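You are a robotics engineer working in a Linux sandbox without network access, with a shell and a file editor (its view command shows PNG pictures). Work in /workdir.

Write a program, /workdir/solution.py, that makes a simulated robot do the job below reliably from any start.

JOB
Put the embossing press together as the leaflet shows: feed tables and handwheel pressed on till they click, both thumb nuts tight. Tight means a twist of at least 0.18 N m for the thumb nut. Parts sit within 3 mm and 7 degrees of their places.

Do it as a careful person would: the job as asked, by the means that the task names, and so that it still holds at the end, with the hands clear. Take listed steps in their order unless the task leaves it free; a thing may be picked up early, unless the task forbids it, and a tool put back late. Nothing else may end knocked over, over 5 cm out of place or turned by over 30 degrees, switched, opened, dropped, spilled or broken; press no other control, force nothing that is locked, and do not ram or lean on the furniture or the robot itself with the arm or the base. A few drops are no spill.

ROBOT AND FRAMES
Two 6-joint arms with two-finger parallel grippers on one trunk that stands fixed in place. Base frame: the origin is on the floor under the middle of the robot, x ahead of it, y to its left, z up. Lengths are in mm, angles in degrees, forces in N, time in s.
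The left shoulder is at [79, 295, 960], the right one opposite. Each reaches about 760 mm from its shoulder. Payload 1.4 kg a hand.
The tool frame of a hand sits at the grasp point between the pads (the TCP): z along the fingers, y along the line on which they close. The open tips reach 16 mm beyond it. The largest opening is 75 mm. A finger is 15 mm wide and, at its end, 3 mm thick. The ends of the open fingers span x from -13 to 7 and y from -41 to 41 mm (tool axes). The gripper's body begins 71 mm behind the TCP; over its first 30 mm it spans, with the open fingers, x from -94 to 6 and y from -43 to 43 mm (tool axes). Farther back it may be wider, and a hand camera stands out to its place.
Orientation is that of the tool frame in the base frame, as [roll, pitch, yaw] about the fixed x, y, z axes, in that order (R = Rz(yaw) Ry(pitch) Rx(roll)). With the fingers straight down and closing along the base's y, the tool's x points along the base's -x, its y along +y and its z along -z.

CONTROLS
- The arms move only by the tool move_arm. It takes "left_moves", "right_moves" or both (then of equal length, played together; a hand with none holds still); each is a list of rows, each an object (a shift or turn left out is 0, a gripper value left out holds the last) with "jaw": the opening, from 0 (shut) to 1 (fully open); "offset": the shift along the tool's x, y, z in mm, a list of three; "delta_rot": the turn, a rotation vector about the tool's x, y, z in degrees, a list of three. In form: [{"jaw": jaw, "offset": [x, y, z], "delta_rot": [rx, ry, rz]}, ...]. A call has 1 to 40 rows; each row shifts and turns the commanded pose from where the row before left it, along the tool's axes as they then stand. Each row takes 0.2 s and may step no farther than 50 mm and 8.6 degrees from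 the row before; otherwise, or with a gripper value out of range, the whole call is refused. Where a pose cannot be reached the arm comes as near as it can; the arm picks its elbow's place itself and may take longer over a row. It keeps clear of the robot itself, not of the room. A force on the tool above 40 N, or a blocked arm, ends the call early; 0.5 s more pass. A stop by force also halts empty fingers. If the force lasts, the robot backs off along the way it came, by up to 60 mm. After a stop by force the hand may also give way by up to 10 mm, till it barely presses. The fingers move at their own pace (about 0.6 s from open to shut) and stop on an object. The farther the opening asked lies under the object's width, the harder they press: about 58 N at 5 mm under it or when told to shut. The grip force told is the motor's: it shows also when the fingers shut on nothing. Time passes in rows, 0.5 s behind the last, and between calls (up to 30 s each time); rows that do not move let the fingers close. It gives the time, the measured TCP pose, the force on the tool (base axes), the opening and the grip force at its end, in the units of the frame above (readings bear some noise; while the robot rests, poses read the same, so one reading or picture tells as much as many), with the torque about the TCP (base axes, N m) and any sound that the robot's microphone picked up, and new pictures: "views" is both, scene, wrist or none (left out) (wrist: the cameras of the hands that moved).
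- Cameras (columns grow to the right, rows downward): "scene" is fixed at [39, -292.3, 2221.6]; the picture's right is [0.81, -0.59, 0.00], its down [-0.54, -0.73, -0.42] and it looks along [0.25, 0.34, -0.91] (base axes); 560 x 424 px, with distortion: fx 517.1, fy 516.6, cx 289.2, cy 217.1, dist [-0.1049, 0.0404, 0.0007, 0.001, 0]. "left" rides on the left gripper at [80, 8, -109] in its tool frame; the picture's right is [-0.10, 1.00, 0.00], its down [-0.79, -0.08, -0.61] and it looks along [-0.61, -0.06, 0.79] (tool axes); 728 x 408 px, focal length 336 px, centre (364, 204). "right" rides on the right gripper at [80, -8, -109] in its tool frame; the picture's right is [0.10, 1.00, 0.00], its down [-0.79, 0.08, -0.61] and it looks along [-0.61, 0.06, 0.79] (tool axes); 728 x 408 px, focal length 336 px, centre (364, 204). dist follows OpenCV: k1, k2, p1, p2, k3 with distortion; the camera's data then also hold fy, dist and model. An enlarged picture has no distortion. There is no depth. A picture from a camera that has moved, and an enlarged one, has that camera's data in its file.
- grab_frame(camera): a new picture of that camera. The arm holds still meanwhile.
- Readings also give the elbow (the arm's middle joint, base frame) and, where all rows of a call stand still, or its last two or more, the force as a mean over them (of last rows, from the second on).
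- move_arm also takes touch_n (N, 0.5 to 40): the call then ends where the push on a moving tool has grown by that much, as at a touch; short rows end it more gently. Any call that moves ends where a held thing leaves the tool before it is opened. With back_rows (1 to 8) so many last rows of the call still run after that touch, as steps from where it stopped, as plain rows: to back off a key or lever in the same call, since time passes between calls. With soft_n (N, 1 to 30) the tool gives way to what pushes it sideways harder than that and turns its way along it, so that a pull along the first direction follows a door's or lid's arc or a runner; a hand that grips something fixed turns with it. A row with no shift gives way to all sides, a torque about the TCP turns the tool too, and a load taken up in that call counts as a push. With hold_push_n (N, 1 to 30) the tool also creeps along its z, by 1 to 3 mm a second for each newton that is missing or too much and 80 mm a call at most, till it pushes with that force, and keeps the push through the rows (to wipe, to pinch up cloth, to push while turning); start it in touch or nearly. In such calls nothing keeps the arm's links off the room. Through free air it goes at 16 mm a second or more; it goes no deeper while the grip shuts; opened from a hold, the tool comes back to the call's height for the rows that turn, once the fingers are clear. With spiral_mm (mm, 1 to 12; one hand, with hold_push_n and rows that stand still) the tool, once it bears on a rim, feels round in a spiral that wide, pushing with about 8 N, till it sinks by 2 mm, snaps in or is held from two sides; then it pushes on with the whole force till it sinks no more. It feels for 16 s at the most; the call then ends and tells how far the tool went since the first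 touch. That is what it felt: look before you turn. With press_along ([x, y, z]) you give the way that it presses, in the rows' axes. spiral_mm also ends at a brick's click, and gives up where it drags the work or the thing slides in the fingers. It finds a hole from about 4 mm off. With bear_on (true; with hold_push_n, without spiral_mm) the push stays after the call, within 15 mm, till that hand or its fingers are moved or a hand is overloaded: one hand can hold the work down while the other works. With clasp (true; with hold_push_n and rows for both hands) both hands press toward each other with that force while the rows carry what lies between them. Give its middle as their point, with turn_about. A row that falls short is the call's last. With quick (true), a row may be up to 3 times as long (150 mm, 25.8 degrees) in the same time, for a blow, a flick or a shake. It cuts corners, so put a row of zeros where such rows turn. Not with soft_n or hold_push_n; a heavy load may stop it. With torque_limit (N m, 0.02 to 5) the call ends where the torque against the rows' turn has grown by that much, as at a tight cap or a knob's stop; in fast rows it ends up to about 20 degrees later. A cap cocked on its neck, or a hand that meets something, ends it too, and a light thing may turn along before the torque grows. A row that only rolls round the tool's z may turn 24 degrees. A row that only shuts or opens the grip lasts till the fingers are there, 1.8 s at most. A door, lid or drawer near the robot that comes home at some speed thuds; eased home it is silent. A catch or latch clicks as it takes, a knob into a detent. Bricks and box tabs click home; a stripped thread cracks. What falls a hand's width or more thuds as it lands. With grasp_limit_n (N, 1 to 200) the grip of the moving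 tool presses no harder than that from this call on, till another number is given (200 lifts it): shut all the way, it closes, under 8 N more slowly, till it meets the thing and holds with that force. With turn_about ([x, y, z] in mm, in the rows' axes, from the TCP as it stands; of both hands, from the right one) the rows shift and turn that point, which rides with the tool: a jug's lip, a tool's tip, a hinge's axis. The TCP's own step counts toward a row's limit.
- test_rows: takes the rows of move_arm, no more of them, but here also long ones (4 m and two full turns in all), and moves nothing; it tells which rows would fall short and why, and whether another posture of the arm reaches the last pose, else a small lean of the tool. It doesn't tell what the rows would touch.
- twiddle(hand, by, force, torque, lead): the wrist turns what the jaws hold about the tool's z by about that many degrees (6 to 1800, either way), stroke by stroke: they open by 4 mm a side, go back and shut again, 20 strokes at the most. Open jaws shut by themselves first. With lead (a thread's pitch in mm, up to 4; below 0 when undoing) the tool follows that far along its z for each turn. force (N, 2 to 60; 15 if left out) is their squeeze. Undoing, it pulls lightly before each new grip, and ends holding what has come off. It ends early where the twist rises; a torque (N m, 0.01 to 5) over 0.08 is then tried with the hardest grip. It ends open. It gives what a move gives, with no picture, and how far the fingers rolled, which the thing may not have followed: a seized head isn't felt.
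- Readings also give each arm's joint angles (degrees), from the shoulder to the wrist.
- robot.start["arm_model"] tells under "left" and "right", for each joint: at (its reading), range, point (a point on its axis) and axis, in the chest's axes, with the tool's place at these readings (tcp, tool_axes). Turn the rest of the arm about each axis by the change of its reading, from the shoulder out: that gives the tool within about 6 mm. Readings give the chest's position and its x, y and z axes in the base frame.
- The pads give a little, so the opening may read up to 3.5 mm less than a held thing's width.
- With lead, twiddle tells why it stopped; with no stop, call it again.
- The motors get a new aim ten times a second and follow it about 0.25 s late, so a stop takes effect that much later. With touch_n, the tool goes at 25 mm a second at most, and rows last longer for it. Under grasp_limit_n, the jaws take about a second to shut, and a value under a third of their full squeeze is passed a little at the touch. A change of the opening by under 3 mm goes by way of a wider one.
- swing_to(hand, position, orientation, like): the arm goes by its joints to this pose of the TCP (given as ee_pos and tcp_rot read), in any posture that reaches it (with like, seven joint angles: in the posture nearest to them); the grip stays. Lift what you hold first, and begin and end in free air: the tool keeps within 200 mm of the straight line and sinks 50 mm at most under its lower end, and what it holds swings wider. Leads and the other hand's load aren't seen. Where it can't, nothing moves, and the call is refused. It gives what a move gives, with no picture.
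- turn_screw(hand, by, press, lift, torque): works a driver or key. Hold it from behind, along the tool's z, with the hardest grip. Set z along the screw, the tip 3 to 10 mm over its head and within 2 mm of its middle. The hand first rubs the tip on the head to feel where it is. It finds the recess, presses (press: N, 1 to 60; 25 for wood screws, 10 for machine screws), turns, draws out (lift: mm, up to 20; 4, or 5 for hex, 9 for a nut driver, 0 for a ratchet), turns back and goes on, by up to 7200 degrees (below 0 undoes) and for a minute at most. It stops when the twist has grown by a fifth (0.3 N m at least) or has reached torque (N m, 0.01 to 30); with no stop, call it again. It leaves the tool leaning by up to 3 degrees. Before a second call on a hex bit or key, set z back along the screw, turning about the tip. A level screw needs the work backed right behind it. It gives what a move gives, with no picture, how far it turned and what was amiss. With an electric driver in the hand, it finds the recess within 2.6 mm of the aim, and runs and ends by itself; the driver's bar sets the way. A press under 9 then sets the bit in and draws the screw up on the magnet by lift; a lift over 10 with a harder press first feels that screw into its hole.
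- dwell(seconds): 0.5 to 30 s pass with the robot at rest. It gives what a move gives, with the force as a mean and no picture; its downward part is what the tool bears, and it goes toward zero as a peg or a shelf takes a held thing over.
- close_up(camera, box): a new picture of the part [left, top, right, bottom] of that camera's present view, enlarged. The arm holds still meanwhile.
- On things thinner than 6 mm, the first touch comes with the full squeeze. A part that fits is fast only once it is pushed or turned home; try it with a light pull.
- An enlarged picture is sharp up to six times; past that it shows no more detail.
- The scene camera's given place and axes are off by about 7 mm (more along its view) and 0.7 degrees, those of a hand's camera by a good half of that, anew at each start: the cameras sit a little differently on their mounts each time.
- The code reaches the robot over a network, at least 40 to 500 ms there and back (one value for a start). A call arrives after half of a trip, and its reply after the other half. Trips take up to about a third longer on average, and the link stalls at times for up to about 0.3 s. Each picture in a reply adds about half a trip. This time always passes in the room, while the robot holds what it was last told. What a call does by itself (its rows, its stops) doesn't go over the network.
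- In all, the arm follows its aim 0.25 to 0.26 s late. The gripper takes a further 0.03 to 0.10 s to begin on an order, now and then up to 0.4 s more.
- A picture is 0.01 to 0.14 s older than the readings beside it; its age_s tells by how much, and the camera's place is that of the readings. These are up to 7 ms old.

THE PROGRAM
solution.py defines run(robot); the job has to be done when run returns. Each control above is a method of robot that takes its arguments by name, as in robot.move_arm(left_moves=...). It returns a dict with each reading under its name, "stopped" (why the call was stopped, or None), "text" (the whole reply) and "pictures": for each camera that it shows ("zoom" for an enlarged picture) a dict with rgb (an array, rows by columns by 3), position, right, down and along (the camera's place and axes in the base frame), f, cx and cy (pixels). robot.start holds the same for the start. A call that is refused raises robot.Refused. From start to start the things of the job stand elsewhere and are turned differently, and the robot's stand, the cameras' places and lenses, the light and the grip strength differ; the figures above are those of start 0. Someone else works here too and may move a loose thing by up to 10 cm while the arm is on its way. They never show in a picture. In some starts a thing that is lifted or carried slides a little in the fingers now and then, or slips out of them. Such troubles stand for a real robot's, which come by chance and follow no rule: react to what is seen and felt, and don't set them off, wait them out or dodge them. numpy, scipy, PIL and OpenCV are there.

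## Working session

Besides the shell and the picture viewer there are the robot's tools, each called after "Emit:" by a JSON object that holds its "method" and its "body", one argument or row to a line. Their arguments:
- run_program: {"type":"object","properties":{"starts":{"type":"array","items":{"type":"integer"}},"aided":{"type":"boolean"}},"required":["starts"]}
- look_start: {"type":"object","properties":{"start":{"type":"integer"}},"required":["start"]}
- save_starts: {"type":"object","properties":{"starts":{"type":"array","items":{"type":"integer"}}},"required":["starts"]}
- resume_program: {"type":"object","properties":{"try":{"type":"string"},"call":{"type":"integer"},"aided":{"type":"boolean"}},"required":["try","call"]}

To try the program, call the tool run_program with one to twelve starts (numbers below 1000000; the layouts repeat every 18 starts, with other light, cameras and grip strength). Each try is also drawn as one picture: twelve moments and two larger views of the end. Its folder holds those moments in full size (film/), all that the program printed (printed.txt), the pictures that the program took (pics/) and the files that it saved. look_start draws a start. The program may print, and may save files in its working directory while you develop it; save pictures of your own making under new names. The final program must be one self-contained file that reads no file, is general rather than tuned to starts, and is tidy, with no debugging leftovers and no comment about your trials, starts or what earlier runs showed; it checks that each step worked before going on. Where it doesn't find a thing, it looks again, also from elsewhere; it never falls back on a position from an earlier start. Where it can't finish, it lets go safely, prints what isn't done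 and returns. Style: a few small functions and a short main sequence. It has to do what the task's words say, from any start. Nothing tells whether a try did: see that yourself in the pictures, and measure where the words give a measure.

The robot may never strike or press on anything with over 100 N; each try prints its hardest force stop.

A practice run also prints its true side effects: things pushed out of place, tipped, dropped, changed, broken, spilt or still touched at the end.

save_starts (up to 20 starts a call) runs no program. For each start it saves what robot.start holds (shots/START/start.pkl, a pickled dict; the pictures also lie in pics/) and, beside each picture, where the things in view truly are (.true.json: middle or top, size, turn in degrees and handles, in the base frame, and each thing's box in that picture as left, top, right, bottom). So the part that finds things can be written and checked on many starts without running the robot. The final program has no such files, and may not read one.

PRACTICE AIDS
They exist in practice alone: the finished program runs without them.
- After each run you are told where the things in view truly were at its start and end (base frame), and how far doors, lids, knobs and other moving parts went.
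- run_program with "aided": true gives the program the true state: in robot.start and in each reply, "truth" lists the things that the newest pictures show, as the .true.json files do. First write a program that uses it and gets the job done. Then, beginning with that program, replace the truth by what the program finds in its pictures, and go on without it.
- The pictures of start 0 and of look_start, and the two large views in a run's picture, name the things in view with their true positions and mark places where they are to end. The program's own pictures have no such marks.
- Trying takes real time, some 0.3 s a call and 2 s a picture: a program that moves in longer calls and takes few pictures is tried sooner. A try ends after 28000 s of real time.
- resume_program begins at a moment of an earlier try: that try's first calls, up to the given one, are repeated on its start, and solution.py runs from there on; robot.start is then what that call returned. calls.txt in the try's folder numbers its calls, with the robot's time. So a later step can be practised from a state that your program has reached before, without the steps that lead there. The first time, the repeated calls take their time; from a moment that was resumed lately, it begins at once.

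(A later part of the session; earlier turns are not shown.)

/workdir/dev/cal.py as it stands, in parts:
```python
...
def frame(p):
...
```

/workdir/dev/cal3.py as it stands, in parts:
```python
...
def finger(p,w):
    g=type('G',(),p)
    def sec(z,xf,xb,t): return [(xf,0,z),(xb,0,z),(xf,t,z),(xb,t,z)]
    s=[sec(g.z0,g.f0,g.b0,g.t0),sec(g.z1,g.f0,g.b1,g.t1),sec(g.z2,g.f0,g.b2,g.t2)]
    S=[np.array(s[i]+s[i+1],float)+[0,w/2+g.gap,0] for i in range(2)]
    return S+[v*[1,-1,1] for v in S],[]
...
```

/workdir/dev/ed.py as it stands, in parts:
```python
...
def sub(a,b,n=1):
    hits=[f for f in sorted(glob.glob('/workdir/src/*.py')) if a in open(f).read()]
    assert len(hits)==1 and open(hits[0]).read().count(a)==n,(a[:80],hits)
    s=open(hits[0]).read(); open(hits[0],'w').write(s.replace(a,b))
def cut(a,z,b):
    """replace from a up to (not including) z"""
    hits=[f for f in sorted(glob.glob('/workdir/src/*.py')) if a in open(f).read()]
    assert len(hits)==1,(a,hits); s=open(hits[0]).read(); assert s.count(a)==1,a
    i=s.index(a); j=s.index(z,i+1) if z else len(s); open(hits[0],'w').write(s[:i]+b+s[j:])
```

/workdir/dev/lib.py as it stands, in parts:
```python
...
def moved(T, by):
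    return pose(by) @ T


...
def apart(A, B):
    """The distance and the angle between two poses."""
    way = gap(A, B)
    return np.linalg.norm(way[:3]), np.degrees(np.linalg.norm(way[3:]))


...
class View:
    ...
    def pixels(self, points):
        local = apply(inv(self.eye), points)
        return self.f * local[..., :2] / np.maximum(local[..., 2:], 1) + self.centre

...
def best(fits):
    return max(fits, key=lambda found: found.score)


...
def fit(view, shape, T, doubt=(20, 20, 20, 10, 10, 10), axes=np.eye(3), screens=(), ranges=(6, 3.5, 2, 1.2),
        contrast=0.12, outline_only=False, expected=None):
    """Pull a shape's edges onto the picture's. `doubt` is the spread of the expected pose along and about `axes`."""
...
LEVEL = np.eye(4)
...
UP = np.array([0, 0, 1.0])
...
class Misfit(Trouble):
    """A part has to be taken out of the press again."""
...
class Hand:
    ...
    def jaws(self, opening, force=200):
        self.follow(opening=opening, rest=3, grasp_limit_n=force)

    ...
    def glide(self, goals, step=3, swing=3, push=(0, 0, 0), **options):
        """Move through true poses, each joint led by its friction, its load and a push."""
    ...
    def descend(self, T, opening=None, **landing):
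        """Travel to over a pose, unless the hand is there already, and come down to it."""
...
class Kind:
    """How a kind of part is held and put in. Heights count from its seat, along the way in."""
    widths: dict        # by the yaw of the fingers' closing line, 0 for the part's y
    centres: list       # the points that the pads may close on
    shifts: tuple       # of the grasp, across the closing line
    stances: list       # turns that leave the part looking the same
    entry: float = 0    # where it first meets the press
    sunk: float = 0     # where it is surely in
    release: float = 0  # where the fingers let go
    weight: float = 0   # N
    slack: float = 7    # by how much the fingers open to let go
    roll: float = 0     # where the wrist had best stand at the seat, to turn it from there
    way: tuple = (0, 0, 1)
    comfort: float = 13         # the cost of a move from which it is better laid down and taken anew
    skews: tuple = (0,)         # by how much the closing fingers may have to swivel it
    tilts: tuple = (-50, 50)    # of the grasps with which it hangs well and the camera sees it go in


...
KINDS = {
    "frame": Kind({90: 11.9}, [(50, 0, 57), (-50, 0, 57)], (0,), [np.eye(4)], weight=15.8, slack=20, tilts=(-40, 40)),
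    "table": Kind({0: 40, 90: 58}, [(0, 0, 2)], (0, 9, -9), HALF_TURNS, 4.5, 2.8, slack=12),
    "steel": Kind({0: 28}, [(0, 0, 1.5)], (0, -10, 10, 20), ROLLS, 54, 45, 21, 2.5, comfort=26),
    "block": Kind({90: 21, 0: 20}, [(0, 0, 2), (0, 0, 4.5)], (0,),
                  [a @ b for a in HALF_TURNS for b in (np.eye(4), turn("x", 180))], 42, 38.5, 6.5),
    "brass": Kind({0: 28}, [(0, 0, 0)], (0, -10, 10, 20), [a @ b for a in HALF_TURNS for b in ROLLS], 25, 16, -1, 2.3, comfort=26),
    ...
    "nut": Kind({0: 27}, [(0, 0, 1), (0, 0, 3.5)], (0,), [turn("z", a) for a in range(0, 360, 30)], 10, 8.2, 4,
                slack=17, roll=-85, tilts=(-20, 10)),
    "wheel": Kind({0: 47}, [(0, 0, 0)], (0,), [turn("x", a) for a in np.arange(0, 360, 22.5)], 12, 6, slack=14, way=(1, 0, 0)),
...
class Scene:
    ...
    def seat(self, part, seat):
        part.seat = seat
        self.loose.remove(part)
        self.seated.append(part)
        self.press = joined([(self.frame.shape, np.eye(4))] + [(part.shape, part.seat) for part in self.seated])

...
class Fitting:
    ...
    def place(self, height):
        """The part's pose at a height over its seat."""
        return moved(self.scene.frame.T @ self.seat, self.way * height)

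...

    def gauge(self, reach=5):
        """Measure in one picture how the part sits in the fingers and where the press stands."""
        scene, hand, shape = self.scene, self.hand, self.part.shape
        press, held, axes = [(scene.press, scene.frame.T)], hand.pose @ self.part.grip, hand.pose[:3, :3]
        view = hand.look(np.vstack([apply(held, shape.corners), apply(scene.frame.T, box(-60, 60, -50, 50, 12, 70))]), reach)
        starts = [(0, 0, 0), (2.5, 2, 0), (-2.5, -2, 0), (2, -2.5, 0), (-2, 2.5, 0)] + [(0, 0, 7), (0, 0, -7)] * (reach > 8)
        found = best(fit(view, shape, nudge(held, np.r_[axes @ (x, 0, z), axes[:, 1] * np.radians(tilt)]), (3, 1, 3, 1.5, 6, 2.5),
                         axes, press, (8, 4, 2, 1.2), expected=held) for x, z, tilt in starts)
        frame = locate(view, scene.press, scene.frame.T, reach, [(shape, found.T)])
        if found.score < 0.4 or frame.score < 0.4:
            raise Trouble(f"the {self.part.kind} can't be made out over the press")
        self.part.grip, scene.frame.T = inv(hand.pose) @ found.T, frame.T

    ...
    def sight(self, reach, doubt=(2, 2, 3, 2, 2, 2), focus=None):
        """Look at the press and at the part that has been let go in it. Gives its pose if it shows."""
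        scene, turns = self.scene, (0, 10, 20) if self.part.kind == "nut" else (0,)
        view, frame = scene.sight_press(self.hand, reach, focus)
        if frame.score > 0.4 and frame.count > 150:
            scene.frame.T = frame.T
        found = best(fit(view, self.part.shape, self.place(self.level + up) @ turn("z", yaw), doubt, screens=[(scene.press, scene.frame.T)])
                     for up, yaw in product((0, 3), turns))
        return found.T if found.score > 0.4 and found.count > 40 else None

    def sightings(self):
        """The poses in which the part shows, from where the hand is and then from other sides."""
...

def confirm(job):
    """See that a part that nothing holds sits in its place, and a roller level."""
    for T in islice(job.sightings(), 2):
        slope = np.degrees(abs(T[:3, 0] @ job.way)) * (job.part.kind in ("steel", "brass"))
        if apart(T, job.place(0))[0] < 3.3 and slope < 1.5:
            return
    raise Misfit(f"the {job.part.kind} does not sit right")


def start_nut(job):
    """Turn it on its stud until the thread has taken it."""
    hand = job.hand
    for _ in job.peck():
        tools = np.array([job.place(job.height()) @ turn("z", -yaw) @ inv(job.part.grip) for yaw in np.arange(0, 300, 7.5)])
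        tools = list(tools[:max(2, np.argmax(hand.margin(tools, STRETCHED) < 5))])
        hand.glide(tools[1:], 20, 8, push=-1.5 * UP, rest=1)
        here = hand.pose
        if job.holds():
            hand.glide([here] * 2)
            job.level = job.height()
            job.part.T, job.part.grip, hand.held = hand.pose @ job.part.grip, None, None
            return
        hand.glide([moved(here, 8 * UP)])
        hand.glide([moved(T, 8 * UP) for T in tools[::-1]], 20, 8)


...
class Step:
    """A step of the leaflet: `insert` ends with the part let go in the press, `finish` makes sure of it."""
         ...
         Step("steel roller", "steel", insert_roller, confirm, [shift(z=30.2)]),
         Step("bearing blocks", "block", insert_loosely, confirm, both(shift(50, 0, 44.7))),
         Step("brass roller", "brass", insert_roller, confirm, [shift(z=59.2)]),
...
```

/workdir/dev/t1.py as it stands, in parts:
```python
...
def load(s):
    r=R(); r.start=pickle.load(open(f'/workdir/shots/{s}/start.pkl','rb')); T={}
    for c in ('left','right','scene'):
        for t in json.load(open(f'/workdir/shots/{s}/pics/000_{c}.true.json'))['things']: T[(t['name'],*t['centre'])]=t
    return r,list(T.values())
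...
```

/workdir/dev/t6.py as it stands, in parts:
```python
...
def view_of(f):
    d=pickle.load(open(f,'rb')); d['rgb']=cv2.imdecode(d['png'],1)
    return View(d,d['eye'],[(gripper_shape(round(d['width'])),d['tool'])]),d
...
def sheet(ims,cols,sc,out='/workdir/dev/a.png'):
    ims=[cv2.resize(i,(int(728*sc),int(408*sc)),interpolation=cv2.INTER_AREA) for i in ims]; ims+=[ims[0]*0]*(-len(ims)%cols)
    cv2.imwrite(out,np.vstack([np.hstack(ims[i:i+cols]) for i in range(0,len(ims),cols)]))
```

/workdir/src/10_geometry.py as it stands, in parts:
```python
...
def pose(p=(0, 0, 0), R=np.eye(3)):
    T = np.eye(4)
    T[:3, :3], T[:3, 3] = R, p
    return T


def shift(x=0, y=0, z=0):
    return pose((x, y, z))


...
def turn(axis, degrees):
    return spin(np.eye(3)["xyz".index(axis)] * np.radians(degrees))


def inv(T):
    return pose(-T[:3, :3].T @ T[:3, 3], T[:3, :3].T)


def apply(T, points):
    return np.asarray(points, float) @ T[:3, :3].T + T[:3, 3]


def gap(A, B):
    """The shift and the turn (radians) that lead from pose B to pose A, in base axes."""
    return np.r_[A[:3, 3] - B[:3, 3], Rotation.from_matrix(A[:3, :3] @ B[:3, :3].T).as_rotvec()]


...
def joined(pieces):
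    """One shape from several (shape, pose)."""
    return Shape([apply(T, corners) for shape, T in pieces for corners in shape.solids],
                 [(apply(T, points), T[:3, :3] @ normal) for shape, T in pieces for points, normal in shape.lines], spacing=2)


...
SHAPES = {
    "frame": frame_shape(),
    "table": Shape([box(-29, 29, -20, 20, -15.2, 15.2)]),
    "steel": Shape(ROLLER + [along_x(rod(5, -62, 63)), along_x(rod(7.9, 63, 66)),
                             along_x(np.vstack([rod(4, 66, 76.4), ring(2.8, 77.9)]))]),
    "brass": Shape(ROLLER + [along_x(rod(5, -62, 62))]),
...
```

```bash
cd /workdir; for s in 205 208 200; do echo == $s; grep "PICK bl\|PICK st\|PICK br\|  sight\|SEATED\|height" runs/019_start$s/log.txt | sed -n '1,200p' | awk '/PICK steel/{f=1} /PICK nut/{exit} f' | head -36 | cut -c1-170; done; cd dev; python3 - <<'E'
from t6 import *
for s in (200,201,205,207,208,209,210,211,213,214,215):
    out=[]
    for f in sorted(glob.glob(f'../runs/019_start{s}/o*_s_*.pkl'))[:8]:
        d=pickle.load(open(f,'rb')); t=d['truth']; F=np.array(t['frame'][0]['centre'])
        near=lambda k:[(round(x['centre'][2]-F[2]),x['tilt']) for x in t.get(k,[]) if np.linalg.norm(np.array(x['centre'])-F)<70]
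        if 'nut' not in f: out.append(f"{f.split('_s_')[1][:3]} st{near('steel')} bl{near('block')} br{near('brass')}".replace(' ',''))
    print(s,*out)
E
```

```text
== 205
   212 #142 PICK steel left cost 3.9 w28 tilt-10 skew0 from [438.5 299.1 780.2 -89.6   0.7] to [376.6 -26.6 801.7 -74.2   0.8] SEAT
   258 #174     height 24.35
   258 #174     height 24.35
   264 #178   sight steel 0.85 181 in seat axes [-0.7  0.4 -0.1 -0.  -0.3 -0.1] relerr[-1.6 -2.1 -2. ] o064_s_steel
   264 #178 SEATED steel
   264 #178 PICK block left cost 3.2 w21 tilt0 skew0 from [382.  102.6 775.1  64.    1.3] to [365.4  22.5 815.3 105.9   1.1] SEAT
   285 #196 PICK block right cost 3.5 w21 tilt-10 skew0 from [350.3  91.3 775.1 -28.2   1.1] to [393.  -72.4 815.5 -74.2   0.6] SEAT
   330 #220     height 33.78
   332 #221     height 6.39
   332 #221     height 6.39
   337 #225   sight block 0.83 147 in seat axes [ 0.7  0.3 -1.2 -0.   0.4  0. ] relerr[-0.6  0.5 -2.7] o079_s_block
   337 #225 SEATED block
   337 #225 PICK block right cost 7.1 w21 tilt-10 skew0 from [ 538.5 -186.9  769.9   14.7   15.3] to [365.3  30.  811.5 -74.    0.9] SEAT
   368 #243     height 31.25
   370 #244     height 8.28
   370 #244     height 8.28
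   374 #248   sight block 0.74 111 in seat axes [-0.7  0.9  1.2  0.4 -0.3  0.4] relerr[-1.4  0.9 -2.3] o086_s_block
   374 #248 SEATED block
   374 #248 PICK brass left cost 0.7 w28 tilt-10 skew0 from [503.8 299.6 780.2 -88.9   0.5] to [378.3 -18.3 830.1 106.1   0.6] SEAT
   426 #278     height 3.75
   426 #278     height 3.75
   431 #282   sight brass 0.71 205 in seat axes [-0.2 -0.2  2.   0.1  2.  -0.1] relerr[-1.8 -0.4 -0.8] o094_s_brass
   435 #286   sight brass 0.85 216 in seat axes [-0.1 -0.7  2.2 -0.   1.3  0.1] relerr[-1.5 -0.8 -0.7] o096_s_brass
   435 #286 SEATED brass
   435 #286 PICK bridge right cost 1.2 w43.8 tilt0 skew0 from [516.8 -87.5 777.9 -88.7   0.6] to [380.2 -24.1 848.  106.    0.7] SEAT
   464 #303 PICK bridge right cost 0.8 w43.8 tilt0 skew0 from [ 516.7 -104.7  778.   114.3    0.7] to [377.1 -20.2 845.4 106.3   0.7] SEAT
   499 #326     height 9.45
   501 #327     height 2.18
   501 #327     height 2.18
   505 #331   sight bridge 0.82 278 in seat axes [-0.3 -1.1  2.7  0.4  0.7  0.4] relerr[-1.  -1.5  0.1] o107_s_bridge
   505 #331 SEATED bridge
   549 #356     height 4.97
   549 #356     height 4.97
   549 #356     height 4.97
   549 #356     height 4.97
   549 #356     height 4.97
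== 208
   273 #182 PICK steel left cost 3.9 w28 tilt-10 skew0 from [452.9 289.7 780.5 -91.4   2.1] to [366.4 -40.8 800.  -62.4   0.8] SEAT
   312 #209     height 21.2
   312 #209     height 21.2
   317 #213   sight steel 0.87 175 in seat axes [-0.8  0.1 -0.3 -0.  -0.4  0.2] relerr[-0.6 -0.9 -2.3] o077_s_steel
   317 #213 SEATED steel
   317 #213 PICK block right cost 3.1 w21 tilt0 skew0 from [309.   63.6 769.2 163.    2.1] to [390.  -82.  814.  117.8   0.4] SEAT
   368 #244     height 32.74
   370 #245     height 10.39
   370 #245     height 10.39
   375 #249   sight block 0.81 159 in seat axes [ 0.5  0.  -0.2  0.3 -0.1 -0.5] relerr[-0.  -0.4 -1.8] o086_s_block
   375 #249 SEATED block
   375 #249 PICK block left cost 3.3 w21 tilt0 skew0 from [ 308.4  155.5  769.1 -120.6    1.7] to [338.9   8.  809.7 -62.1   0.2] SEAT
   414 #273     height 31.46
   416 #274     height 6.24
   416 #274     height 6.24
   421 #278   sight block 0.71 140 in seat axes [ 0.5  0.   1.3 -0.1 -0.  -0.1] relerr[ 0.5  0.6 -1.9] o093_s_block
   421 #278 SEATED block
   421 #278 PICK brass left cost 0.7 w28 tilt-10 skew0 from [517.3 287.4 780.5 -91.8   2.7] to [362.9 -36.7 827.1 -62.3   1.3] SEAT
   458 #303     height 2.92
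   458 #303     height 2.92
   464 #307   sight brass 0.81 184 in seat axes [ 0.5 -0.1  0.7  0.   1.  -0.3] relerr[-0.2  0.2 -2.3] o100_s_brass
   464 #307 SEATED brass
   464 #307 PICK bridge right cost 1.0 w43.8 tilt10 skew0 from [525.6 -99.3 777.9 -91.    0.6] to [366.9 -37.7 847.  117.7   0.4] SEAT
   507 #329     height 18.98
   507 #329     height 18.98
   511 #333     height 19.65
   511 #333     height 19.65
   523 #343     height 18.04
   523 #343     height 18.04
   528 #347     height 18.65
   528 #347     height 18.65
   536 #354     height 17.96
   536 #354     height 17.96
   546 #362     height 17.91
   546 #362     height 17.91
   551 #366     height 18.64
== 200
   333 #238 PICK steel left cost 8.2 w28 tilt-20 skew0 from [545.9 149.4 778.9 -88.4   0.7] to [467.9 -69.5 795.7 -74.2   2.2] SEAT
   369 #261     height 26.74
   369 #261     height 26.74
   374 #265   sight steel 0.81 169 in seat axes [-1.4  0.3  0.3  0.   0.3  0.1] relerr[-2.5 -2.7 -0.5] o079_s_steel
   374 #265 SEATED steel
   374 #265 PICK block right cost 3.6 w21 tilt-10 skew0 from [ 460.6 -290.   773.9   84.9    1.6] to [ 479.4 -124.3  814.2  105.6    3.1] SEAT
   422 #297     height 33.25
   424 #298     height 7.34
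   424 #298     height 7.34
   428 #302   sight block 0.75 155 in seat axes [-0.3  0.  -0.8  0.3  0.6 -0.4] relerr[-1.3 -0.5 -2.3] o088_s_block
   428 #302 SEATED block
   428 #302 PICK block right cost 15.1 w20 tilt-60 skew0 from [ 471.7 -353.2  769.3  -70.1   88.3] to [ 528.  -196.6  775.1   60.3   14. ] STAGE
   474 #321 PICK block right cost 8.8 w21 tilt-20 skew0 from [ 528.  -196.6  775.1 -119.7   14. ] to [454.9 -24.1 809.5 -74.7   2.4] SEAT
   506 #343     height 34.28
   508 #344     height 9.05
   508 #344     height 9.05
   512 #348   sight block 0.85 150 in seat axes [-0.4  0.1 -0.4 -0.3  0.1 -0.2] relerr[-1.  -1.4 -0.9] o097_s_block
   512 #348 SEATED block
   512 #348 PICK brass left cost 8.8 w28 tilt-20 skew0 from [611.  150.3 779.6 -88.1  11.1] to [467.4 -70.5 827.3 -74.7   2.3] SEAT
   564 #381     height 1.46
   564 #381     height 1.46
   569 #385   sight brass 0.76 180 in seat axes [-1.6 -0.4  0.   0.1  0.5  0.1] relerr[-2.6 -1.2  0.3] o106_s_brass
   569 #385 SEATED brass
   569 #385 PICK bridge right cost 5.5 w43.8 tilt-20 skew0 from [ 598.3 -357.7  770.3  -22.     0.2] to [ 462.3 -219.8  776.2   15.6    0. ] STAGE
   606 #405 PICK bridge right cost 0.4 w43.8 tilt0 skew0 from [ 462.3 -219.8  776.2   15.6    0. ] to [465.  -75.3 845.  105.6   3.1] SEAT
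   635 #424     height 6.0
   636 #425     height 1.73
   636 #425     height 1.73
   641 #429   sight bridge 0.82 282 in seat axes [ 0.6  0.4  1.9  0.   0.5 -0. ] relerr[-0.  -1.2  2.2] o113_s_bridge
   641 #429 SEATED bridge
   670 #449     height 5.57
   670 #449     height 5.57
   670 #449     height 5.57
   670 #449     height 5.57
   670 #449     height 5.57
   670 #449     height 5.57
200 stest[(-16,90)]bl[]br[] blost[(-16,90)]bl[(-1,2)]br[] blost[(-16,90)]bl[(-1,2),(-2,2)]br[] brast[(-16,90)]bl[(-1,2),(-2,3)]br[(12,90)] brist[(-16,90)]bl[(-1,3),(-2,3)]br[(12,90)]
201 stest[(-16,90)]bl[]br[] blost[(-16,90)]bl[(-2,0)]br[] blost[(-16,90)]bl[(-2,0),(-2,0)]br[] brast[(-16,90)]bl[(-2,0),(-2,1)]br[(13,90)] brist[(-16,90)]bl[(-2,0),(-2,0)]br[(13,90)]
205 stest[(-16,90)]bl[]br[] blost[(-16,90)]bl[(-2,0)]br[] blost[(-16,90)]bl[(-2,1),(0,8)]br[] brast[(-16,90)]bl[(-2,1),(1,4)]br[(14,88)] brast[(-16,90)]bl[(-2,1),(1,4)]br[(14,88)] brist[(-16,90)]bl[(-2,1),(1,5)]br[(14,88)]
207 stest[(-16,90)]bl[]br[] blost[(-16,90)]bl[(-2,0)]br[] blost[(-16,90)]bl[(1,8),(-2,0)]br[] brast[(-16,90)]bl[(1,4),(-2,2)]br[(14,92)] brist[(-16,90)]bl[(1,5),(-2,2)]br[(14,92)]
208 stest[(-16,90)]bl[]br[] blost[(-16,90)]bl[(-2,0)]br[] blost[(-16,90)]bl[(0,8),(-2,0)]br[] brast[(-16,90)]bl[(1,5),(-2,1)]br[(14,92)] brist[(-16,90)]bl[(1,4),(-2,1)]br[(14,92)]
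209 stest[(-16,90)]bl[]br[] blost[(-16,90)]bl[(-2,0)]br[] blost[(-16,90)]bl[(0,8),(-2,0)]br[] brast[(-16,90)]bl[(1,5),(-2,1)]br[(14,92)] brast[(-16,90)]bl[(1,5),(-2,1)]br[(14,92)] brist[(-16,90)]bl[(1,4),(-2,1)]br[(14,92)]
210 stest[(-16,90)]bl[]br[] blost[(-16,90)]bl[(-2,0)]br[] blost[(-16,90)]bl[(-2,0),(-2,0)]br[] brast[(-16,90)]bl[(-2,0),(-2,0)]br[(13,90)] brist[(-16,90)]bl[(-2,0),(-2,0)]br[(13,90)]
211 stest[(-16,90)]bl[]br[] blost[(-16,90)]bl[(-2,0)]br[] blost[(-16,90)]bl[(-2,0),(0,8)]br[] brast[(-16,90)]bl[(-2,1),(1,5)]br[(14,92)] brist[(-16,90)]bl[(-2,1),(1,4)]br[(14,92)]
213 tabst[]bl[]br[] stest[(-16,90)]bl[]br[] blost[(-16,90)]bl[(-2,0)]br[] blost[(-16,90)]bl[(1,7),(-2,0)]br[] brast[(-16,90)]bl[(0,6),(-2,2)]br[(15,90)] brist[(-16,90)]bl[(1,5),(-2,1)]br[(15,90)]
214 stest[(-16,90)]bl[]br[] blost[(-16,90)]bl[(-2,0)]br[] blost[(-16,90)]bl[(-2,0),(0,8)]br[] brast[(-16,90)]bl[(-2,1),(1,5)]br[(14,92)] brast[(-16,90)]bl[(-2,1),(1,5)]br[(14,92)] brist[(-16,90)]bl[(-2,1),(1,4)]br[(14,92)]
215 stest[(-16,90)]bl[]br[] blost[(-16,90)]bl[(-2,0)]br[] blost[(-16,90)]bl[(-2,0),(0,8)]br[] brast[(-16,90)]bl[(-2,1),(1,5)]br[(14,92)] brast[(-16,90)]bl[(-2,1),(1,5)]br[(14,92)] brast[(-16,90)]bl[(-2,2),(1,5)]br[(14,92)] brast[(-16,90)]bl[(-2,2),(1,5)]br[(14,92)] brist[(-16,90)]bl[(-2,1),(1,5)]br[(14,92)]
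```

```bash
cd /workdir/dev; grep -n '"block": Kind' -A1 src_018/50_plan.py; python3 - <<'E'
from t6 import *
ims=[]
for f in ['205/o086_s_block','208/o093_s_block','205/o096_s_brass','205/o079_s_block']:
    v,d=view_of('../runs/019_start'+f+'.pkl'); T=d['frame']@shift(50 if '079' in f else -50,0,44.7)
    u=v.pixels(T[:3,3]); x,y=u.astype(int); im=cv2.copyMakeBorder(v.rgb[:,:,::-1],200,200,200,200,0)[y+200-102:y+200+102,x+200-182:x+200+182][::-1,::-1]
    ims.append(cv2.convertScaleAbs(cv2.resize(im,(728,408),interpolation=cv2.INTER_CUBIC),alpha=1.6))
sheet(ims,2,1,'/tmp/a.png')
for s in (0,1,4,5,6,8):
    out=[]
    for f in sorted(glob.glob(f'../runs/018_start{s}/o*_l_frame.pkl'))[-1:]:
        d=pickle.load(open(f,'rb')); t=d['truth']; F=np.array(t['frame'][0]['centre'])
        near=lambda k:[(round(x['centre'][2]-F[2]),x['tilt']) for x in t.get(k,[]) if np.linalg.norm(np.array(x['centre'])-F)<70]
        print(s,f"st{near('steel')} bl{near('block')} br{near('brass')}")
E
```

```text
28:    "block": Kind({90: 21, 0: 20}, [(0, 0, 2), (0, 0, 4.5)], (0,), [a @ b for a in HALF_TURNS for b in (np.eye(4), turn("x", 180))], 42, 38.5, 9),
29-    "brass": Kind({0: 28}, [(0, 0, 0)], (0, -10, 10, 20), [a @ b for a in HALF_TURNS for b in ROLLS], 26, 17, 0, 2.3),
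0 st[(-16, 90)] bl[(-2, 2), (-2, 1)] br[(12, 90)]
1 st[(-16, 90)] bl[(0, 8), (44, 1)] br[]
4 st[(-16, 90)] bl[(-2, 1), (-2, 1)] br[(13, 90)]
5 st[(-16, 90)] bl[(-2, 2), (-2, 1)] br[(13, 90)]
6 st[(-16, 90)] bl[(-2, 0), (-2, 1)] br[(13, 90)]
8 st[(-16, 90)] bl[(-2, 1), (-2, 0)] br[(13, 90)]
```

View /tmp/a.png

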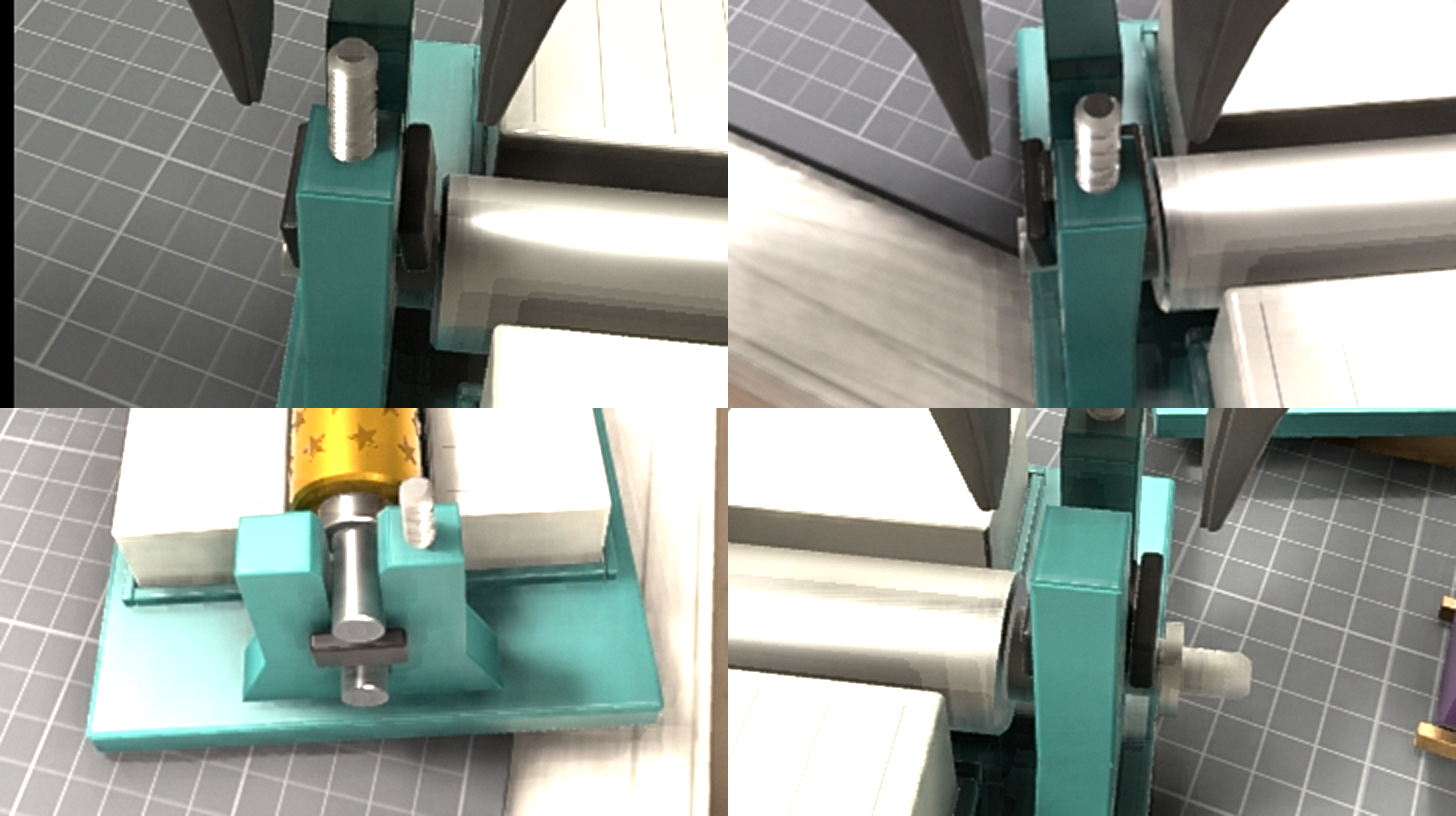

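```bash
cd /workdir/dev; python3 - <<'E'
from t6 import *
ims=[]
for f in sorted(glob.glob('../runs/019_start2*/o*_l_block.pkl'))[:26:2]:
    v,d=view_of(f); T=d['items'][0]; u=v.pixels(apply(T,SHAPES['block'].corners)); c=(u.min(0)+u.max(0))/2; r=int(np.ptp(u,axis=0).max()*0.6); x,y=c.astype(int)
    im=cv2.copyMakeBorder(v.rgb[:,:,::-1],300,300,300,300,0)[y+300-r:y+300+r,x+300-r:x+300+r][::-1,::-1]
    ims.append(cv2.resize((255*(im/255.)**0.55).astype(np.uint8),(360,360),interpolation=cv2.INTER_CUBIC))
cv2.imwrite('/tmp/a.png',np.vstack([np.hstack(ims[i:i+4]) for i in (0,4,8)]))
E
```

```text
(no output)
```

View /tmp/a.png

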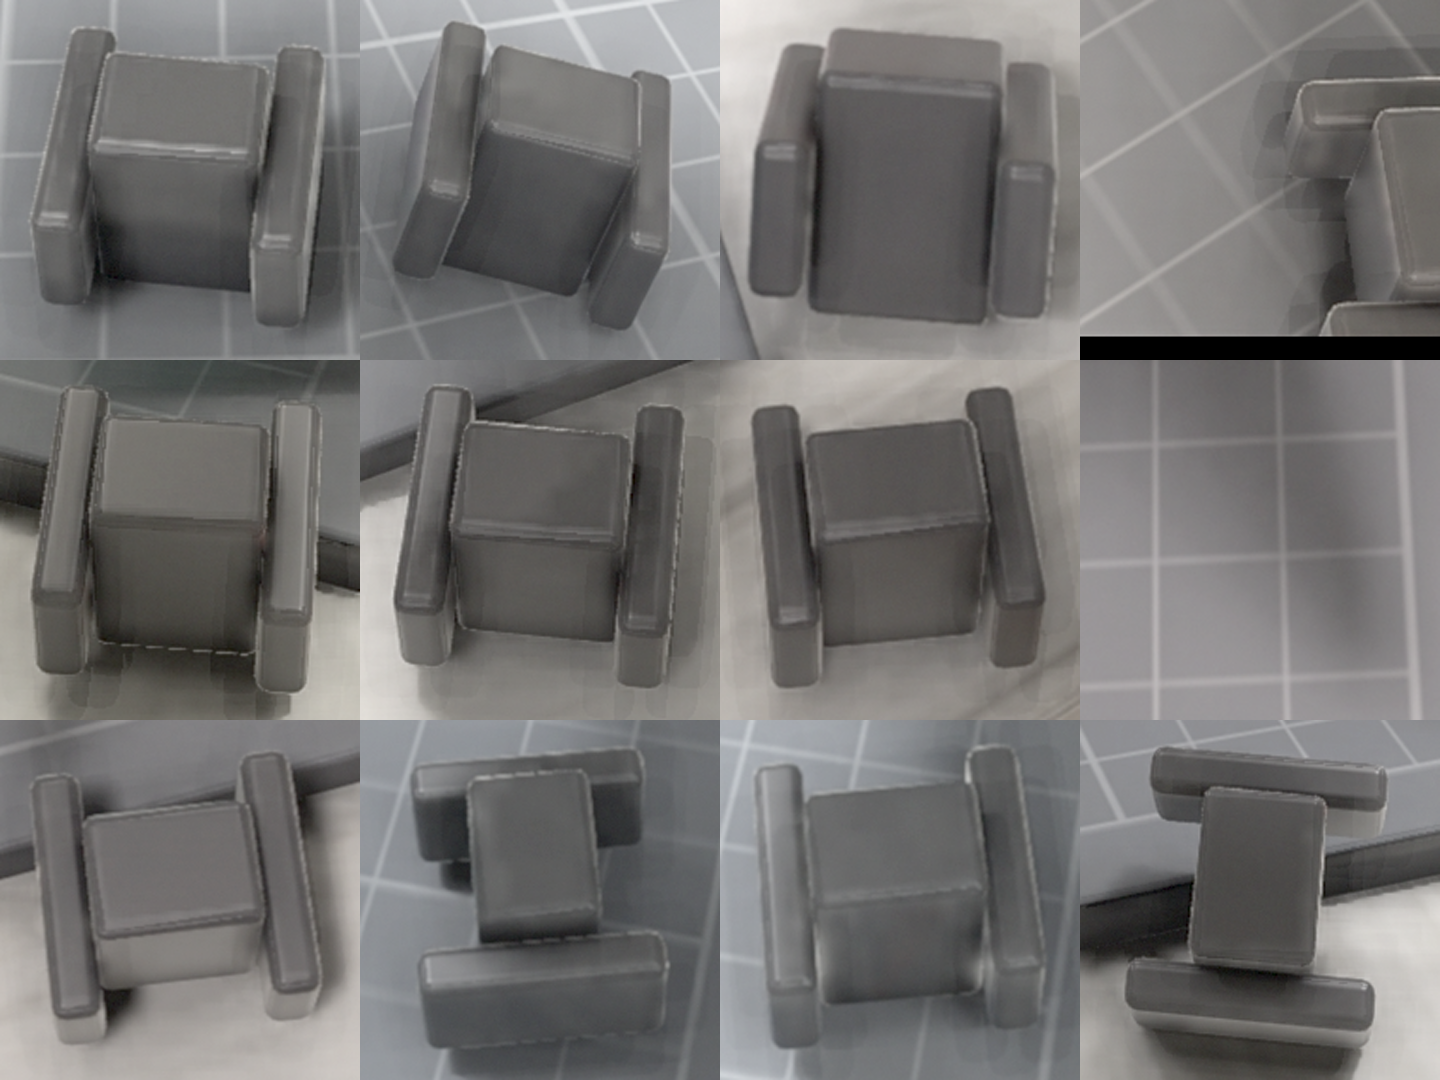

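```bash
cd /workdir/dev; cat > t9.py <<'E'
from t6 import *
for kind in ('block','brass','bridge'):
  for f in sorted(glob.glob(f'../runs/019_start2*/o*_s_{kind}.pkl')):
    v,d=view_of(f); t=d['truth']; F=d['frame']; tf=np.array(t['frame'][0]['centre'])
    press=joined([(SHAPES['frame'],np.eye(4))]+[(SHAPES[k],s) for k,s in d['seated']])
    rel=inv(F)@d['items'][0]; seat=pose({'block':(50*np.sign(rel[0,3]),0,44.7),'brass':(0,0,59.2),'bridge':(0,0,77.2)}[kind],rel[:3,:3].round() if kind!='brass' else np.eye(3))
    tr=min(t[kind],key=lambda x:np.linalg.norm(np.array(x['centre'])-(F@seat)[:3,3]))
    o=[]
    for doubt,starts in (((2,2,3,2,2,2),[(0,0),(3,0)]),((2,2,3,2,10,2),[(0,0),(2.5,8),(2.5,-8)] if kind=='block' else [(0,0),(3,0)])):
        r=best(fit(v,SHAPES[kind],F@shift(z=up)@seat@turn('y',a),doubt,F[:3,:3],screens=[(press,F)],ranges=(3.5,2,1.2) if a else (6,3.5,2,1.2)) for up,a in starts)
        g=gap(inv(F)@r.T,seat); o.append(f'{r.score:.2f} x{g[0]:+.1f} z{g[2]:+.1f} ry{np.degrees(g[4]):+.1f}')
    print(f[17:-4],round(tr['centre'][2]-tf[2]),tr['tilt'],'|',' | '.join(o))
E
python3 t9.py
```

```text
200/o088_s_block -1 2 | 0.75 x-0.3 z-0.8 ry+0.5 | 0.80 x-0.1 z+0.0 ry-1.3
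200/o097_s_block -2 2 | 0.85 x-0.4 z-0.4 ry+0.1 | 0.85 x-0.4 z-0.4 ry+0.1
201/o082_s_block -2 0 | 0.77 x+0.1 z-1.1 ry+0.2 | 0.77 x+0.1 z-1.1 ry+1.0
201/o092_s_block -2 0 | 0.83 x-0.4 z-0.8 ry+0.0 | 0.83 x-0.4 z-0.8 ry+0.1
205/o079_s_block -2 0 | 0.83 x+0.7 z-1.2 ry+0.4 | 0.81 x+0.7 z-1.2 ry+0.4
205/o086_s_block 0 8 | 0.74 x-0.7 z+1.2 ry-0.3 | 0.81 x+0.1 z+2.0 ry-8.2
207/o081_s_block -2 0 | 0.62 x+0.4 z+2.8 ry+0.3 | 0.67 x+0.2 z+1.2 ry-4.6
207/o090_s_block 1 8 | 0.68 x-0.5 z+2.7 ry-0.5 | 0.79 x+0.0 z+2.5 ry-7.8
208/o086_s_block -2 0 | 0.81 x+0.5 z-0.2 ry-0.1 | 0.82 x+0.5 z+1.3 ry-0.3
208/o093_s_block 0 8 | 0.72 x+0.5 z+1.3 ry-0.0 | 0.81 x-0.2 z+1.3 ry-7.5
209/o089_s_block -2 0 | 0.78 x-0.1 z+0.5 ry+0.4 | 0.78 x-0.1 z+0.5 ry+0.5
209/o102_s_block 0 8 | 0.69 x-0.6 z-0.2 ry-0.4 | 0.83 x-0.2 z+0.9 ry-7.3
210/o157_s_block -2 0 | 0.77 x-0.6 z-0.6 ry-0.4 | 0.76 x-0.6 z+1.3 ry-0.4
210/o166_s_block -2 0 | 0.81 x+0.7 z-1.1 ry-0.5 | 0.78 x+0.6 z+1.3 ry-0.2
211/o084_s_block -2 0 | 0.76 x+0.8 z+0.4 ry+0.1 | 0.76 x+0.8 z+1.7 ry-0.1
211/o092_s_block 0 8 | 0.64 x+0.7 z-0.1 ry+0.1 | 0.75 x-0.1 z+0.7 ry-7.9
213/o118_s_block -2 0 | 0.73 x-0.1 z+0.2 ry+0.2 | 0.74 x+0.3 z+1.8 ry-4.0
213/o127_s_block 1 7 | 0.68 x-0.3 z+3.2 ry-0.3 | 0.80 x-0.1 z+1.6 ry-9.4
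214/o107_s_block -2 0 | 0.81 x+0.6 z-0.3 ry-0.5 | 0.79 x+0.6 z-0.5 ry-1.5
214/o116_s_block 0 8 | 0.49 x+0.7 z+0.2 ry+0.1 | 0.82 x+0.0 z+1.7 ry-9.0
215/o116_s_block -2 0 | 0.80 x+0.5 z-0.9 ry-0.1 | 0.80 x+0.5 z+0.1 ry-0.7
215/o123_s_block 0 8 | 0.68 x-0.3 z+1.6 ry-1.1 | 0.80 x+0.1 z+1.1 ry-8.7
200/o106_s_brass 12 90 | 0.76 x-1.6 z+0.0 ry+0.5 | 0.75 x-1.3 z-0.2 ry+0.4
201/o100_s_brass 13 90 | 0.83 x-0.9 z-0.4 ry+0.1 | 0.83 x-1.0 z-0.4 ry+0.1
205/o094_s_brass 14 88 | 0.71 x-0.2 z+2.0 ry+2.0 | 0.72 x-0.4 z+2.3 ry+2.2
205/o096_s_brass 14 88 | 0.85 x-0.1 z+2.2 ry+1.3 | 0.86 x-0.3 z+2.5 ry+1.5
207/o098_s_brass 14 92 | 0.87 x-0.2 z+1.5 ry+1.4 | 0.87 x-0.3 z+1.6 ry+1.6
208/o100_s_brass 14 92 | 0.81 x+0.5 z+0.7 ry+1.0 | 0.81 x+0.0 z+1.2 ry+1.3
209/o109_s_brass 14 92 | 0.82 x-0.5 z+1.6 ry+1.5 | 0.82 x-0.6 z+1.7 ry+1.7
209/o111_s_brass 14 92 | 0.79 x-0.3 z+1.5 ry+1.1 | 0.79 x-0.5 z+1.8 ry+1.5
210/o173_s_brass 13 90 | 0.87 x-1.3 z+0.5 ry+0.3 | 0.87 x-1.4 z+0.6 ry+0.3
211/o099_s_brass 14 92 | 0.73 x-0.3 z+0.6 ry+1.4 | 0.72 x-0.3 z+0.5 ry+1.4
213/o135_s_brass 15 90 | 0.73 x-0.3 z+2.2 ry+0.2 | 0.73 x-0.5 z+2.4 ry+0.3
214/o123_s_brass 14 92 | 0.83 x+0.0 z+1.4 ry+1.7 | 0.83 x-0.1 z+1.6 ry+1.9
214/o125_s_brass 14 92 | 0.81 x+0.4 z+0.7 ry+0.9 | 0.80 x+0.3 z+0.9 ry+1.1
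215/o130_s_brass 14 92 | 0.74 x-0.1 z+1.4 ry+1.4 | 0.76 x-0.9 z+2.4 ry+2.0
215/o132_s_brass 14 92 | 0.73 x-0.8 z+2.4 ry+1.6 | 0.74 x-1.1 z+2.8 ry+1.9
215/o155_s_brass 14 92 | 0.73 x-0.1 z+1.3 ry+1.6 | 0.73 x-0.4 z+1.8 ry+1.9
215/o157_s_brass 14 92 | 0.74 x-0.6 z+2.1 ry+1.5 | 0.76 x-0.9 z+2.4 ry+1.8
200/o113_s_bridge 29 2 | 0.82 x+0.6 z+2.1 ry+0.4 | 0.82 x+0.6 z+2.0 ry+0.4
201/o107_s_bridge 29 0 | 0.73 x-1.1 z+1.3 ry+0.6 | 0.73 x-1.1 z+1.4 ry+0.7
205/o107_s_bridge 30 1 | 0.82 x-0.3 z+2.7 ry+0.7 | 0.82 x-0.3 z+2.7 ry+0.8
207/o106_s_bridge 30 1 | 0.80 x-0.1 z+2.8 ry+1.1 | 0.78 x+0.0 z+2.7 ry+1.4
208/o117_s_bridge 30 1 | 0.83 x+1.3 z+2.6 ry+0.0 | 0.83 x+1.3 z+2.6 ry+0.0
209/o117_s_bridge 30 1 | 0.88 x+0.9 z+1.2 ry+0.7 | 0.88 x+0.9 z+1.1 ry+0.7
210/o179_s_bridge 29 0 | 0.78 x+0.7 z+1.1 ry-0.0 | 0.78 x+0.7 z+1.1 ry-0.0
211/o106_s_bridge 30 1 | 0.84 x-0.9 z+1.5 ry+1.4 | 0.84 x-0.5 z+1.7 ry+1.7
213/o141_s_bridge 30 1 | 0.86 x+0.1 z+1.9 ry+0.5 | 0.86 x+0.1 z+1.8 ry+0.6
214/o132_s_bridge 30 1 | 0.82 x-0.0 z+1.3 ry-0.1 | 0.82 x-0.1 z+1.3 ry-0.2
215/o166_s_bridge 30 1 | 0.75 x+0.1 z+2.5 ry+0.5 | 0.75 x+0.2 z+2.6 ry+0.5
```

```bash
cd /workdir; for s in 0 4 5 6 8; do echo "== $s"; grep "sight nut\|nut level\|SEATED nut\|sight bridge" runs/018_start$s/log.txt | sed 's/.*seat axes \[\([^]]*\)\].*/\1/; s/.*SEATED nut/0 0 |/' | awk '{printf "%s ", $3}'; echo; done; grep -n "def drive_nut" -A28 dev/src_018/80_fitting.py | head -60; cd dev; python3 - <<'E'
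from t6 import *
for s in (0,4,5,6,8):
    d=pickle.load(open(sorted(glob.glob(f'../runs/018_start{s}/o*_l_frame.pkl'))[-1],'rb')); t=d['truth']; F=np.array(t['frame'][0]['centre'])
    print(s,{k:[(x['centre'][2],x['size']) for x in t.get(k,[])] for k in ('frame','bridge','nut')})
E
```

```text
== 0
0.6 5.5 4.9 4.3 3.7 3. 2.9 2.4 1.9 1.6 1.4 0.4 0.1 0.8 | 6.5 6.1 5.6 5. 4.5 4.4 4. 3.5 3.3 2.9 2.5 2.1 1.7 1.3 1. 0.5 0.3 0.5 | 
== 4
1.3 6.3 5.7 5.1 4.5 3.8 2.8 2.8 2. 1.5 0.8 0.3 0.6 0.4 | 6. 5.4 4.9 4.4 3.8 3.2 2.6 2.1 1.4 1. 0.9 0.9 | 
== 5
-1. 5.9 5.2 4.7 4.1 3.5 2.9 2.4 1.8 1.3 -0.2 -0.4 1.1 | 5.7 5. 4.4 3.9 3.1 2.7 2. 1.1 0.8 0.2 0.1 -0.1 | 
== 6
2.1 6.3 5.7 5.2 4.7 4.1 3.5 2.9 2.4 1.9 1.2 0.6 0.4 0.3 | 6.3 6. 5.6 5.2 4.8 4.4 3.9 3.6 3.1 2.7 2.2 1.8 1.5 1. 0.5 0.2 0.7 | 
== 8
1.2 5.8 5.2 4.6 4.1 3.5 2.7 2. 1.4 0.9 0.3 0.2 0.9 | 6.9 6.4 6.2 5.5 4.8 4.4 3.9 3.4 2.8 2.2 1.8 1.3 1. 1. | 
0 {'frame': [(814.0, [124.0, 132.0, 97.0])], 'bridge': [(843.0, [128.0, 44.0, 20.0])], 'nut': [(861.0, [28.0, 27.0, 16.0]), (861.0, [28.0, 27.0, 16.0])]}
4 {'frame': [(814.0, [124.0, 132.0, 97.0])], 'bridge': [(843.0, [128.0, 44.0, 20.0])], 'nut': [(861.0, [28.0, 27.0, 16.0]), (861.0, [28.0, 27.0, 16.0])]}
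5 {'frame': [(814.0, [124.0, 132.0, 97.0])], 'bridge': [(843.0, [128.0, 44.0, 20.0])], 'nut': [(861.0, [28.0, 27.0, 16.0]), (861.0, [28.0, 27.0, 16.0])]}
6 {'frame': [(814.0, [124.0, 132.0, 97.0])], 'bridge': [(843.0, [128.0, 44.0, 20.0])], 'nut': [(861.0, [28.0, 27.0, 16.0]), (861.0, [28.0, 27.0, 16.0])]}
8 {'frame': [(814.0, [124.0, 132.0, 97.0])], 'bridge': [(843.0, [128.0, 44.0, 20.0])], 'nut': [(861.0, [28.0, 27.0, 16.0]), (861.0, [28.0, 27.0, 16.0])]}
```

```bash
cd /workdir; python3 - <<'E'
import sys; sys.path.insert(0,'dev')
from ed import *
sub('''        scene, turns = self.scene, (0, 10, 20) if self.part.kind == "nut" else (0,)
        view, frame''','''        scene = self.scene
        view, frame''')
sub('''self.place(self.level + up) @ turn("z", yaw), doubt, screens=[(scene.press, scene.frame.T)])
                     for up, yaw in product((0, 3), turns))''','''self.place(self.level + up) @ twist, doubt, screens=[(scene.press, scene.frame.T)])
                     for up, twist in product((0, 3), self.kind.twists))''')
sub('''    tilts: tuple = (-50, 50) ''','''    twists: tuple = (LEVEL,)    # the turns with which it may be found in its seat
    tilts: tuple = (-50, 50) ''')
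sub('''42, 38.5, 6.5),''','''42, 38.5, 6.5,
                  twists=[turn("y", a) for a in (0, 8, -8)]),''')
sub('''slack=17, roll=-85, tilts=(-20, 10)),''','''slack=17, roll=-85, twists=[turn("z", a) for a in (0, 10, 20)], tilts=(-20, 10)),''')
sub('''    def gauge(self, reach=5):''','''    def slope(self, T):
        return np.degrees(abs(T[:3, 0] @ self.way))

    def gauge(self, reach=5):''')
cut('def confirm(job):','def start_nut(','''def confirm(job):
    """See that a part that nothing holds sits level in its place."""
    for T in islice(job.sightings(), 2):
        if apart(T, job.place(0))[0] < 3.3 and job.slope(T) < (1.5 if job.part.kind in ("steel", "brass") else 5):
            return
    raise Misfit(f"the {job.part.kind} does not sit right")


def settle_block(job):
    """While it stands cocked on the roller's collar, nudge it outward with the inner finger."""
    hand, outward = job.hand, job.scene.frame.T[:3, 0] * np.sign(job.seat[0, 3])
    for reach in (6, 7, 8):
        if job.slope(next(job.sightings())) < 5:
            break
        tool = job.place(job.kind.release) @ job.grasp.T
        hand.jaws(job.grasp.width + job.kind.slack)
        hand.descend(tool, tries=2, side=1)
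        hand.glide([moved(tool, reach * outward)], 1.5, rest=1)
        hand.glide([tool, moved(tool, 25 * UP)], 3)
    confirm(job)


''')
sub('''Step("bearing blocks", "block", insert_loosely, confirm,''','''Step("bearing blocks", "block", insert_loosely, settle_block,''')
E
cat src/[0-9]*.py > dev/lib.py; cd dev; python3 - <<'E'
from t6 import *
kind='block'
for f in sorted(glob.glob(f'../runs/019_start2*/o*_s_{kind}.pkl')):
    v,d=view_of(f); t=d['truth']; F=d['frame']; tf=np.array(t['frame'][0]['centre'])
    press=joined([(SHAPES['frame'],np.eye(4))]+[(SHAPES[k],s) for k,s in d['seated']])
    rel=inv(F)@d['items'][0]; seat=pose((50*np.sign(rel[0,3]),0,44.7),rel[:3,:3].round())
    tr=min(t[kind],key=lambda x:np.linalg.norm(np.array(x['centre'])-(F@seat)[:3,3]))
    o=[best(fit(v,SHAPES[kind],F@shift(z=up)@seat@tw,(2,2,3,2,2,2),screens=[(press,F)]) for up in (0,3)) for tw in KINDS[kind].twists]
    r=best(o); print(f[17:-12],tr['tilt'],[round(float(x.score),2) for x in o],round(np.degrees(abs(r.T[:3,0]@F[:3,2])),1),round(apart(r.T,F@seat)[0],1))
E
python3 dry.py 5 0 | tail -3;  grep -n "release\|sunk" ../src/50_plan.py | head -3; grep "height" ../runs/019_start208/log.txt | sed -n 12,60p | awk '{printf "%s ", $4}'
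```

```text
200/o088 2 [0.75, 0.62, 0.63] 0.6 0.9
200/o097 2 [0.85, 0.66, 0.59] 0.1 0.6
201/o082 0 [0.77, 0.71, 0.67] 0.2 1.2
201/o092 0 [0.83, 0.66, 0.59] 0.0 0.9
205/o079 0 [0.83, 0.63, 0.55] 0.4 1.4
205/o086 8 [0.74, 0.58, 0.81] 8.1 2.1
207/o081 0 [0.62, 0.59, 0.65] 7.1 0.8
207/o090 8 [0.68, 0.71, 0.79] 7.9 2.6
208/o086 0 [0.81, 0.62, 0.64] 0.1 0.6
208/o093 8 [0.71, 0.54, 0.82] 7.8 1.2
209/o089 0 [0.77, 0.64, 0.65] 0.5 1.2
209/o102 8 [0.69, 0.6, 0.84] 7.8 0.7
210/o157 0 [0.77, 0.65, 0.68] 0.4 0.8
210/o166 0 [0.81, 0.63, 0.65] 0.5 1.3
211/o084 0 [0.77, 0.62, 0.62] 0.1 1.1
211/o092 8 [0.64, 0.55, 0.76] 8.0 0.5
213/o118 0 [0.73, 0.68, 0.64] 0.2 0.3
213/o127 7 [0.68, 0.65, 0.8] 8.6 1.0
214/o107 0 [0.81, 0.75, 0.73] 0.5 0.7
214/o116 8 [0.49, 0.55, 0.78] 8.4 1.8
215/o116 0 [0.8, 0.65, 0.6] 0.1 1.0
215/o123 8 [0.68, 0.53, 0.82] 8.1 0.7
fra> tab tab ste blo blo bra bri nut nut whe The press is put together.
366 [True, True]
13:    sunk: float = 0     # where it is surely in
14:    release: float = 0  # where the fingers let go
6.24 2.92 2.92 18.98 18.98 19.65 19.65 18.04 18.04 18.65 18.65 17.96 17.96 17.91 17.91 18.64 18.64 6.29 2.04 2.04 8.8 8.8 8.19 8.19 8.19 8.19 8.19 8.19 8.19 8.19 8.19 8.19 8.19 8.19 8.19 8.19 8.19 8.19 8.19 8.19 8.19 8.19 8.19 8.19 8.19 8.19 8.19 8.19 8.19 
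```

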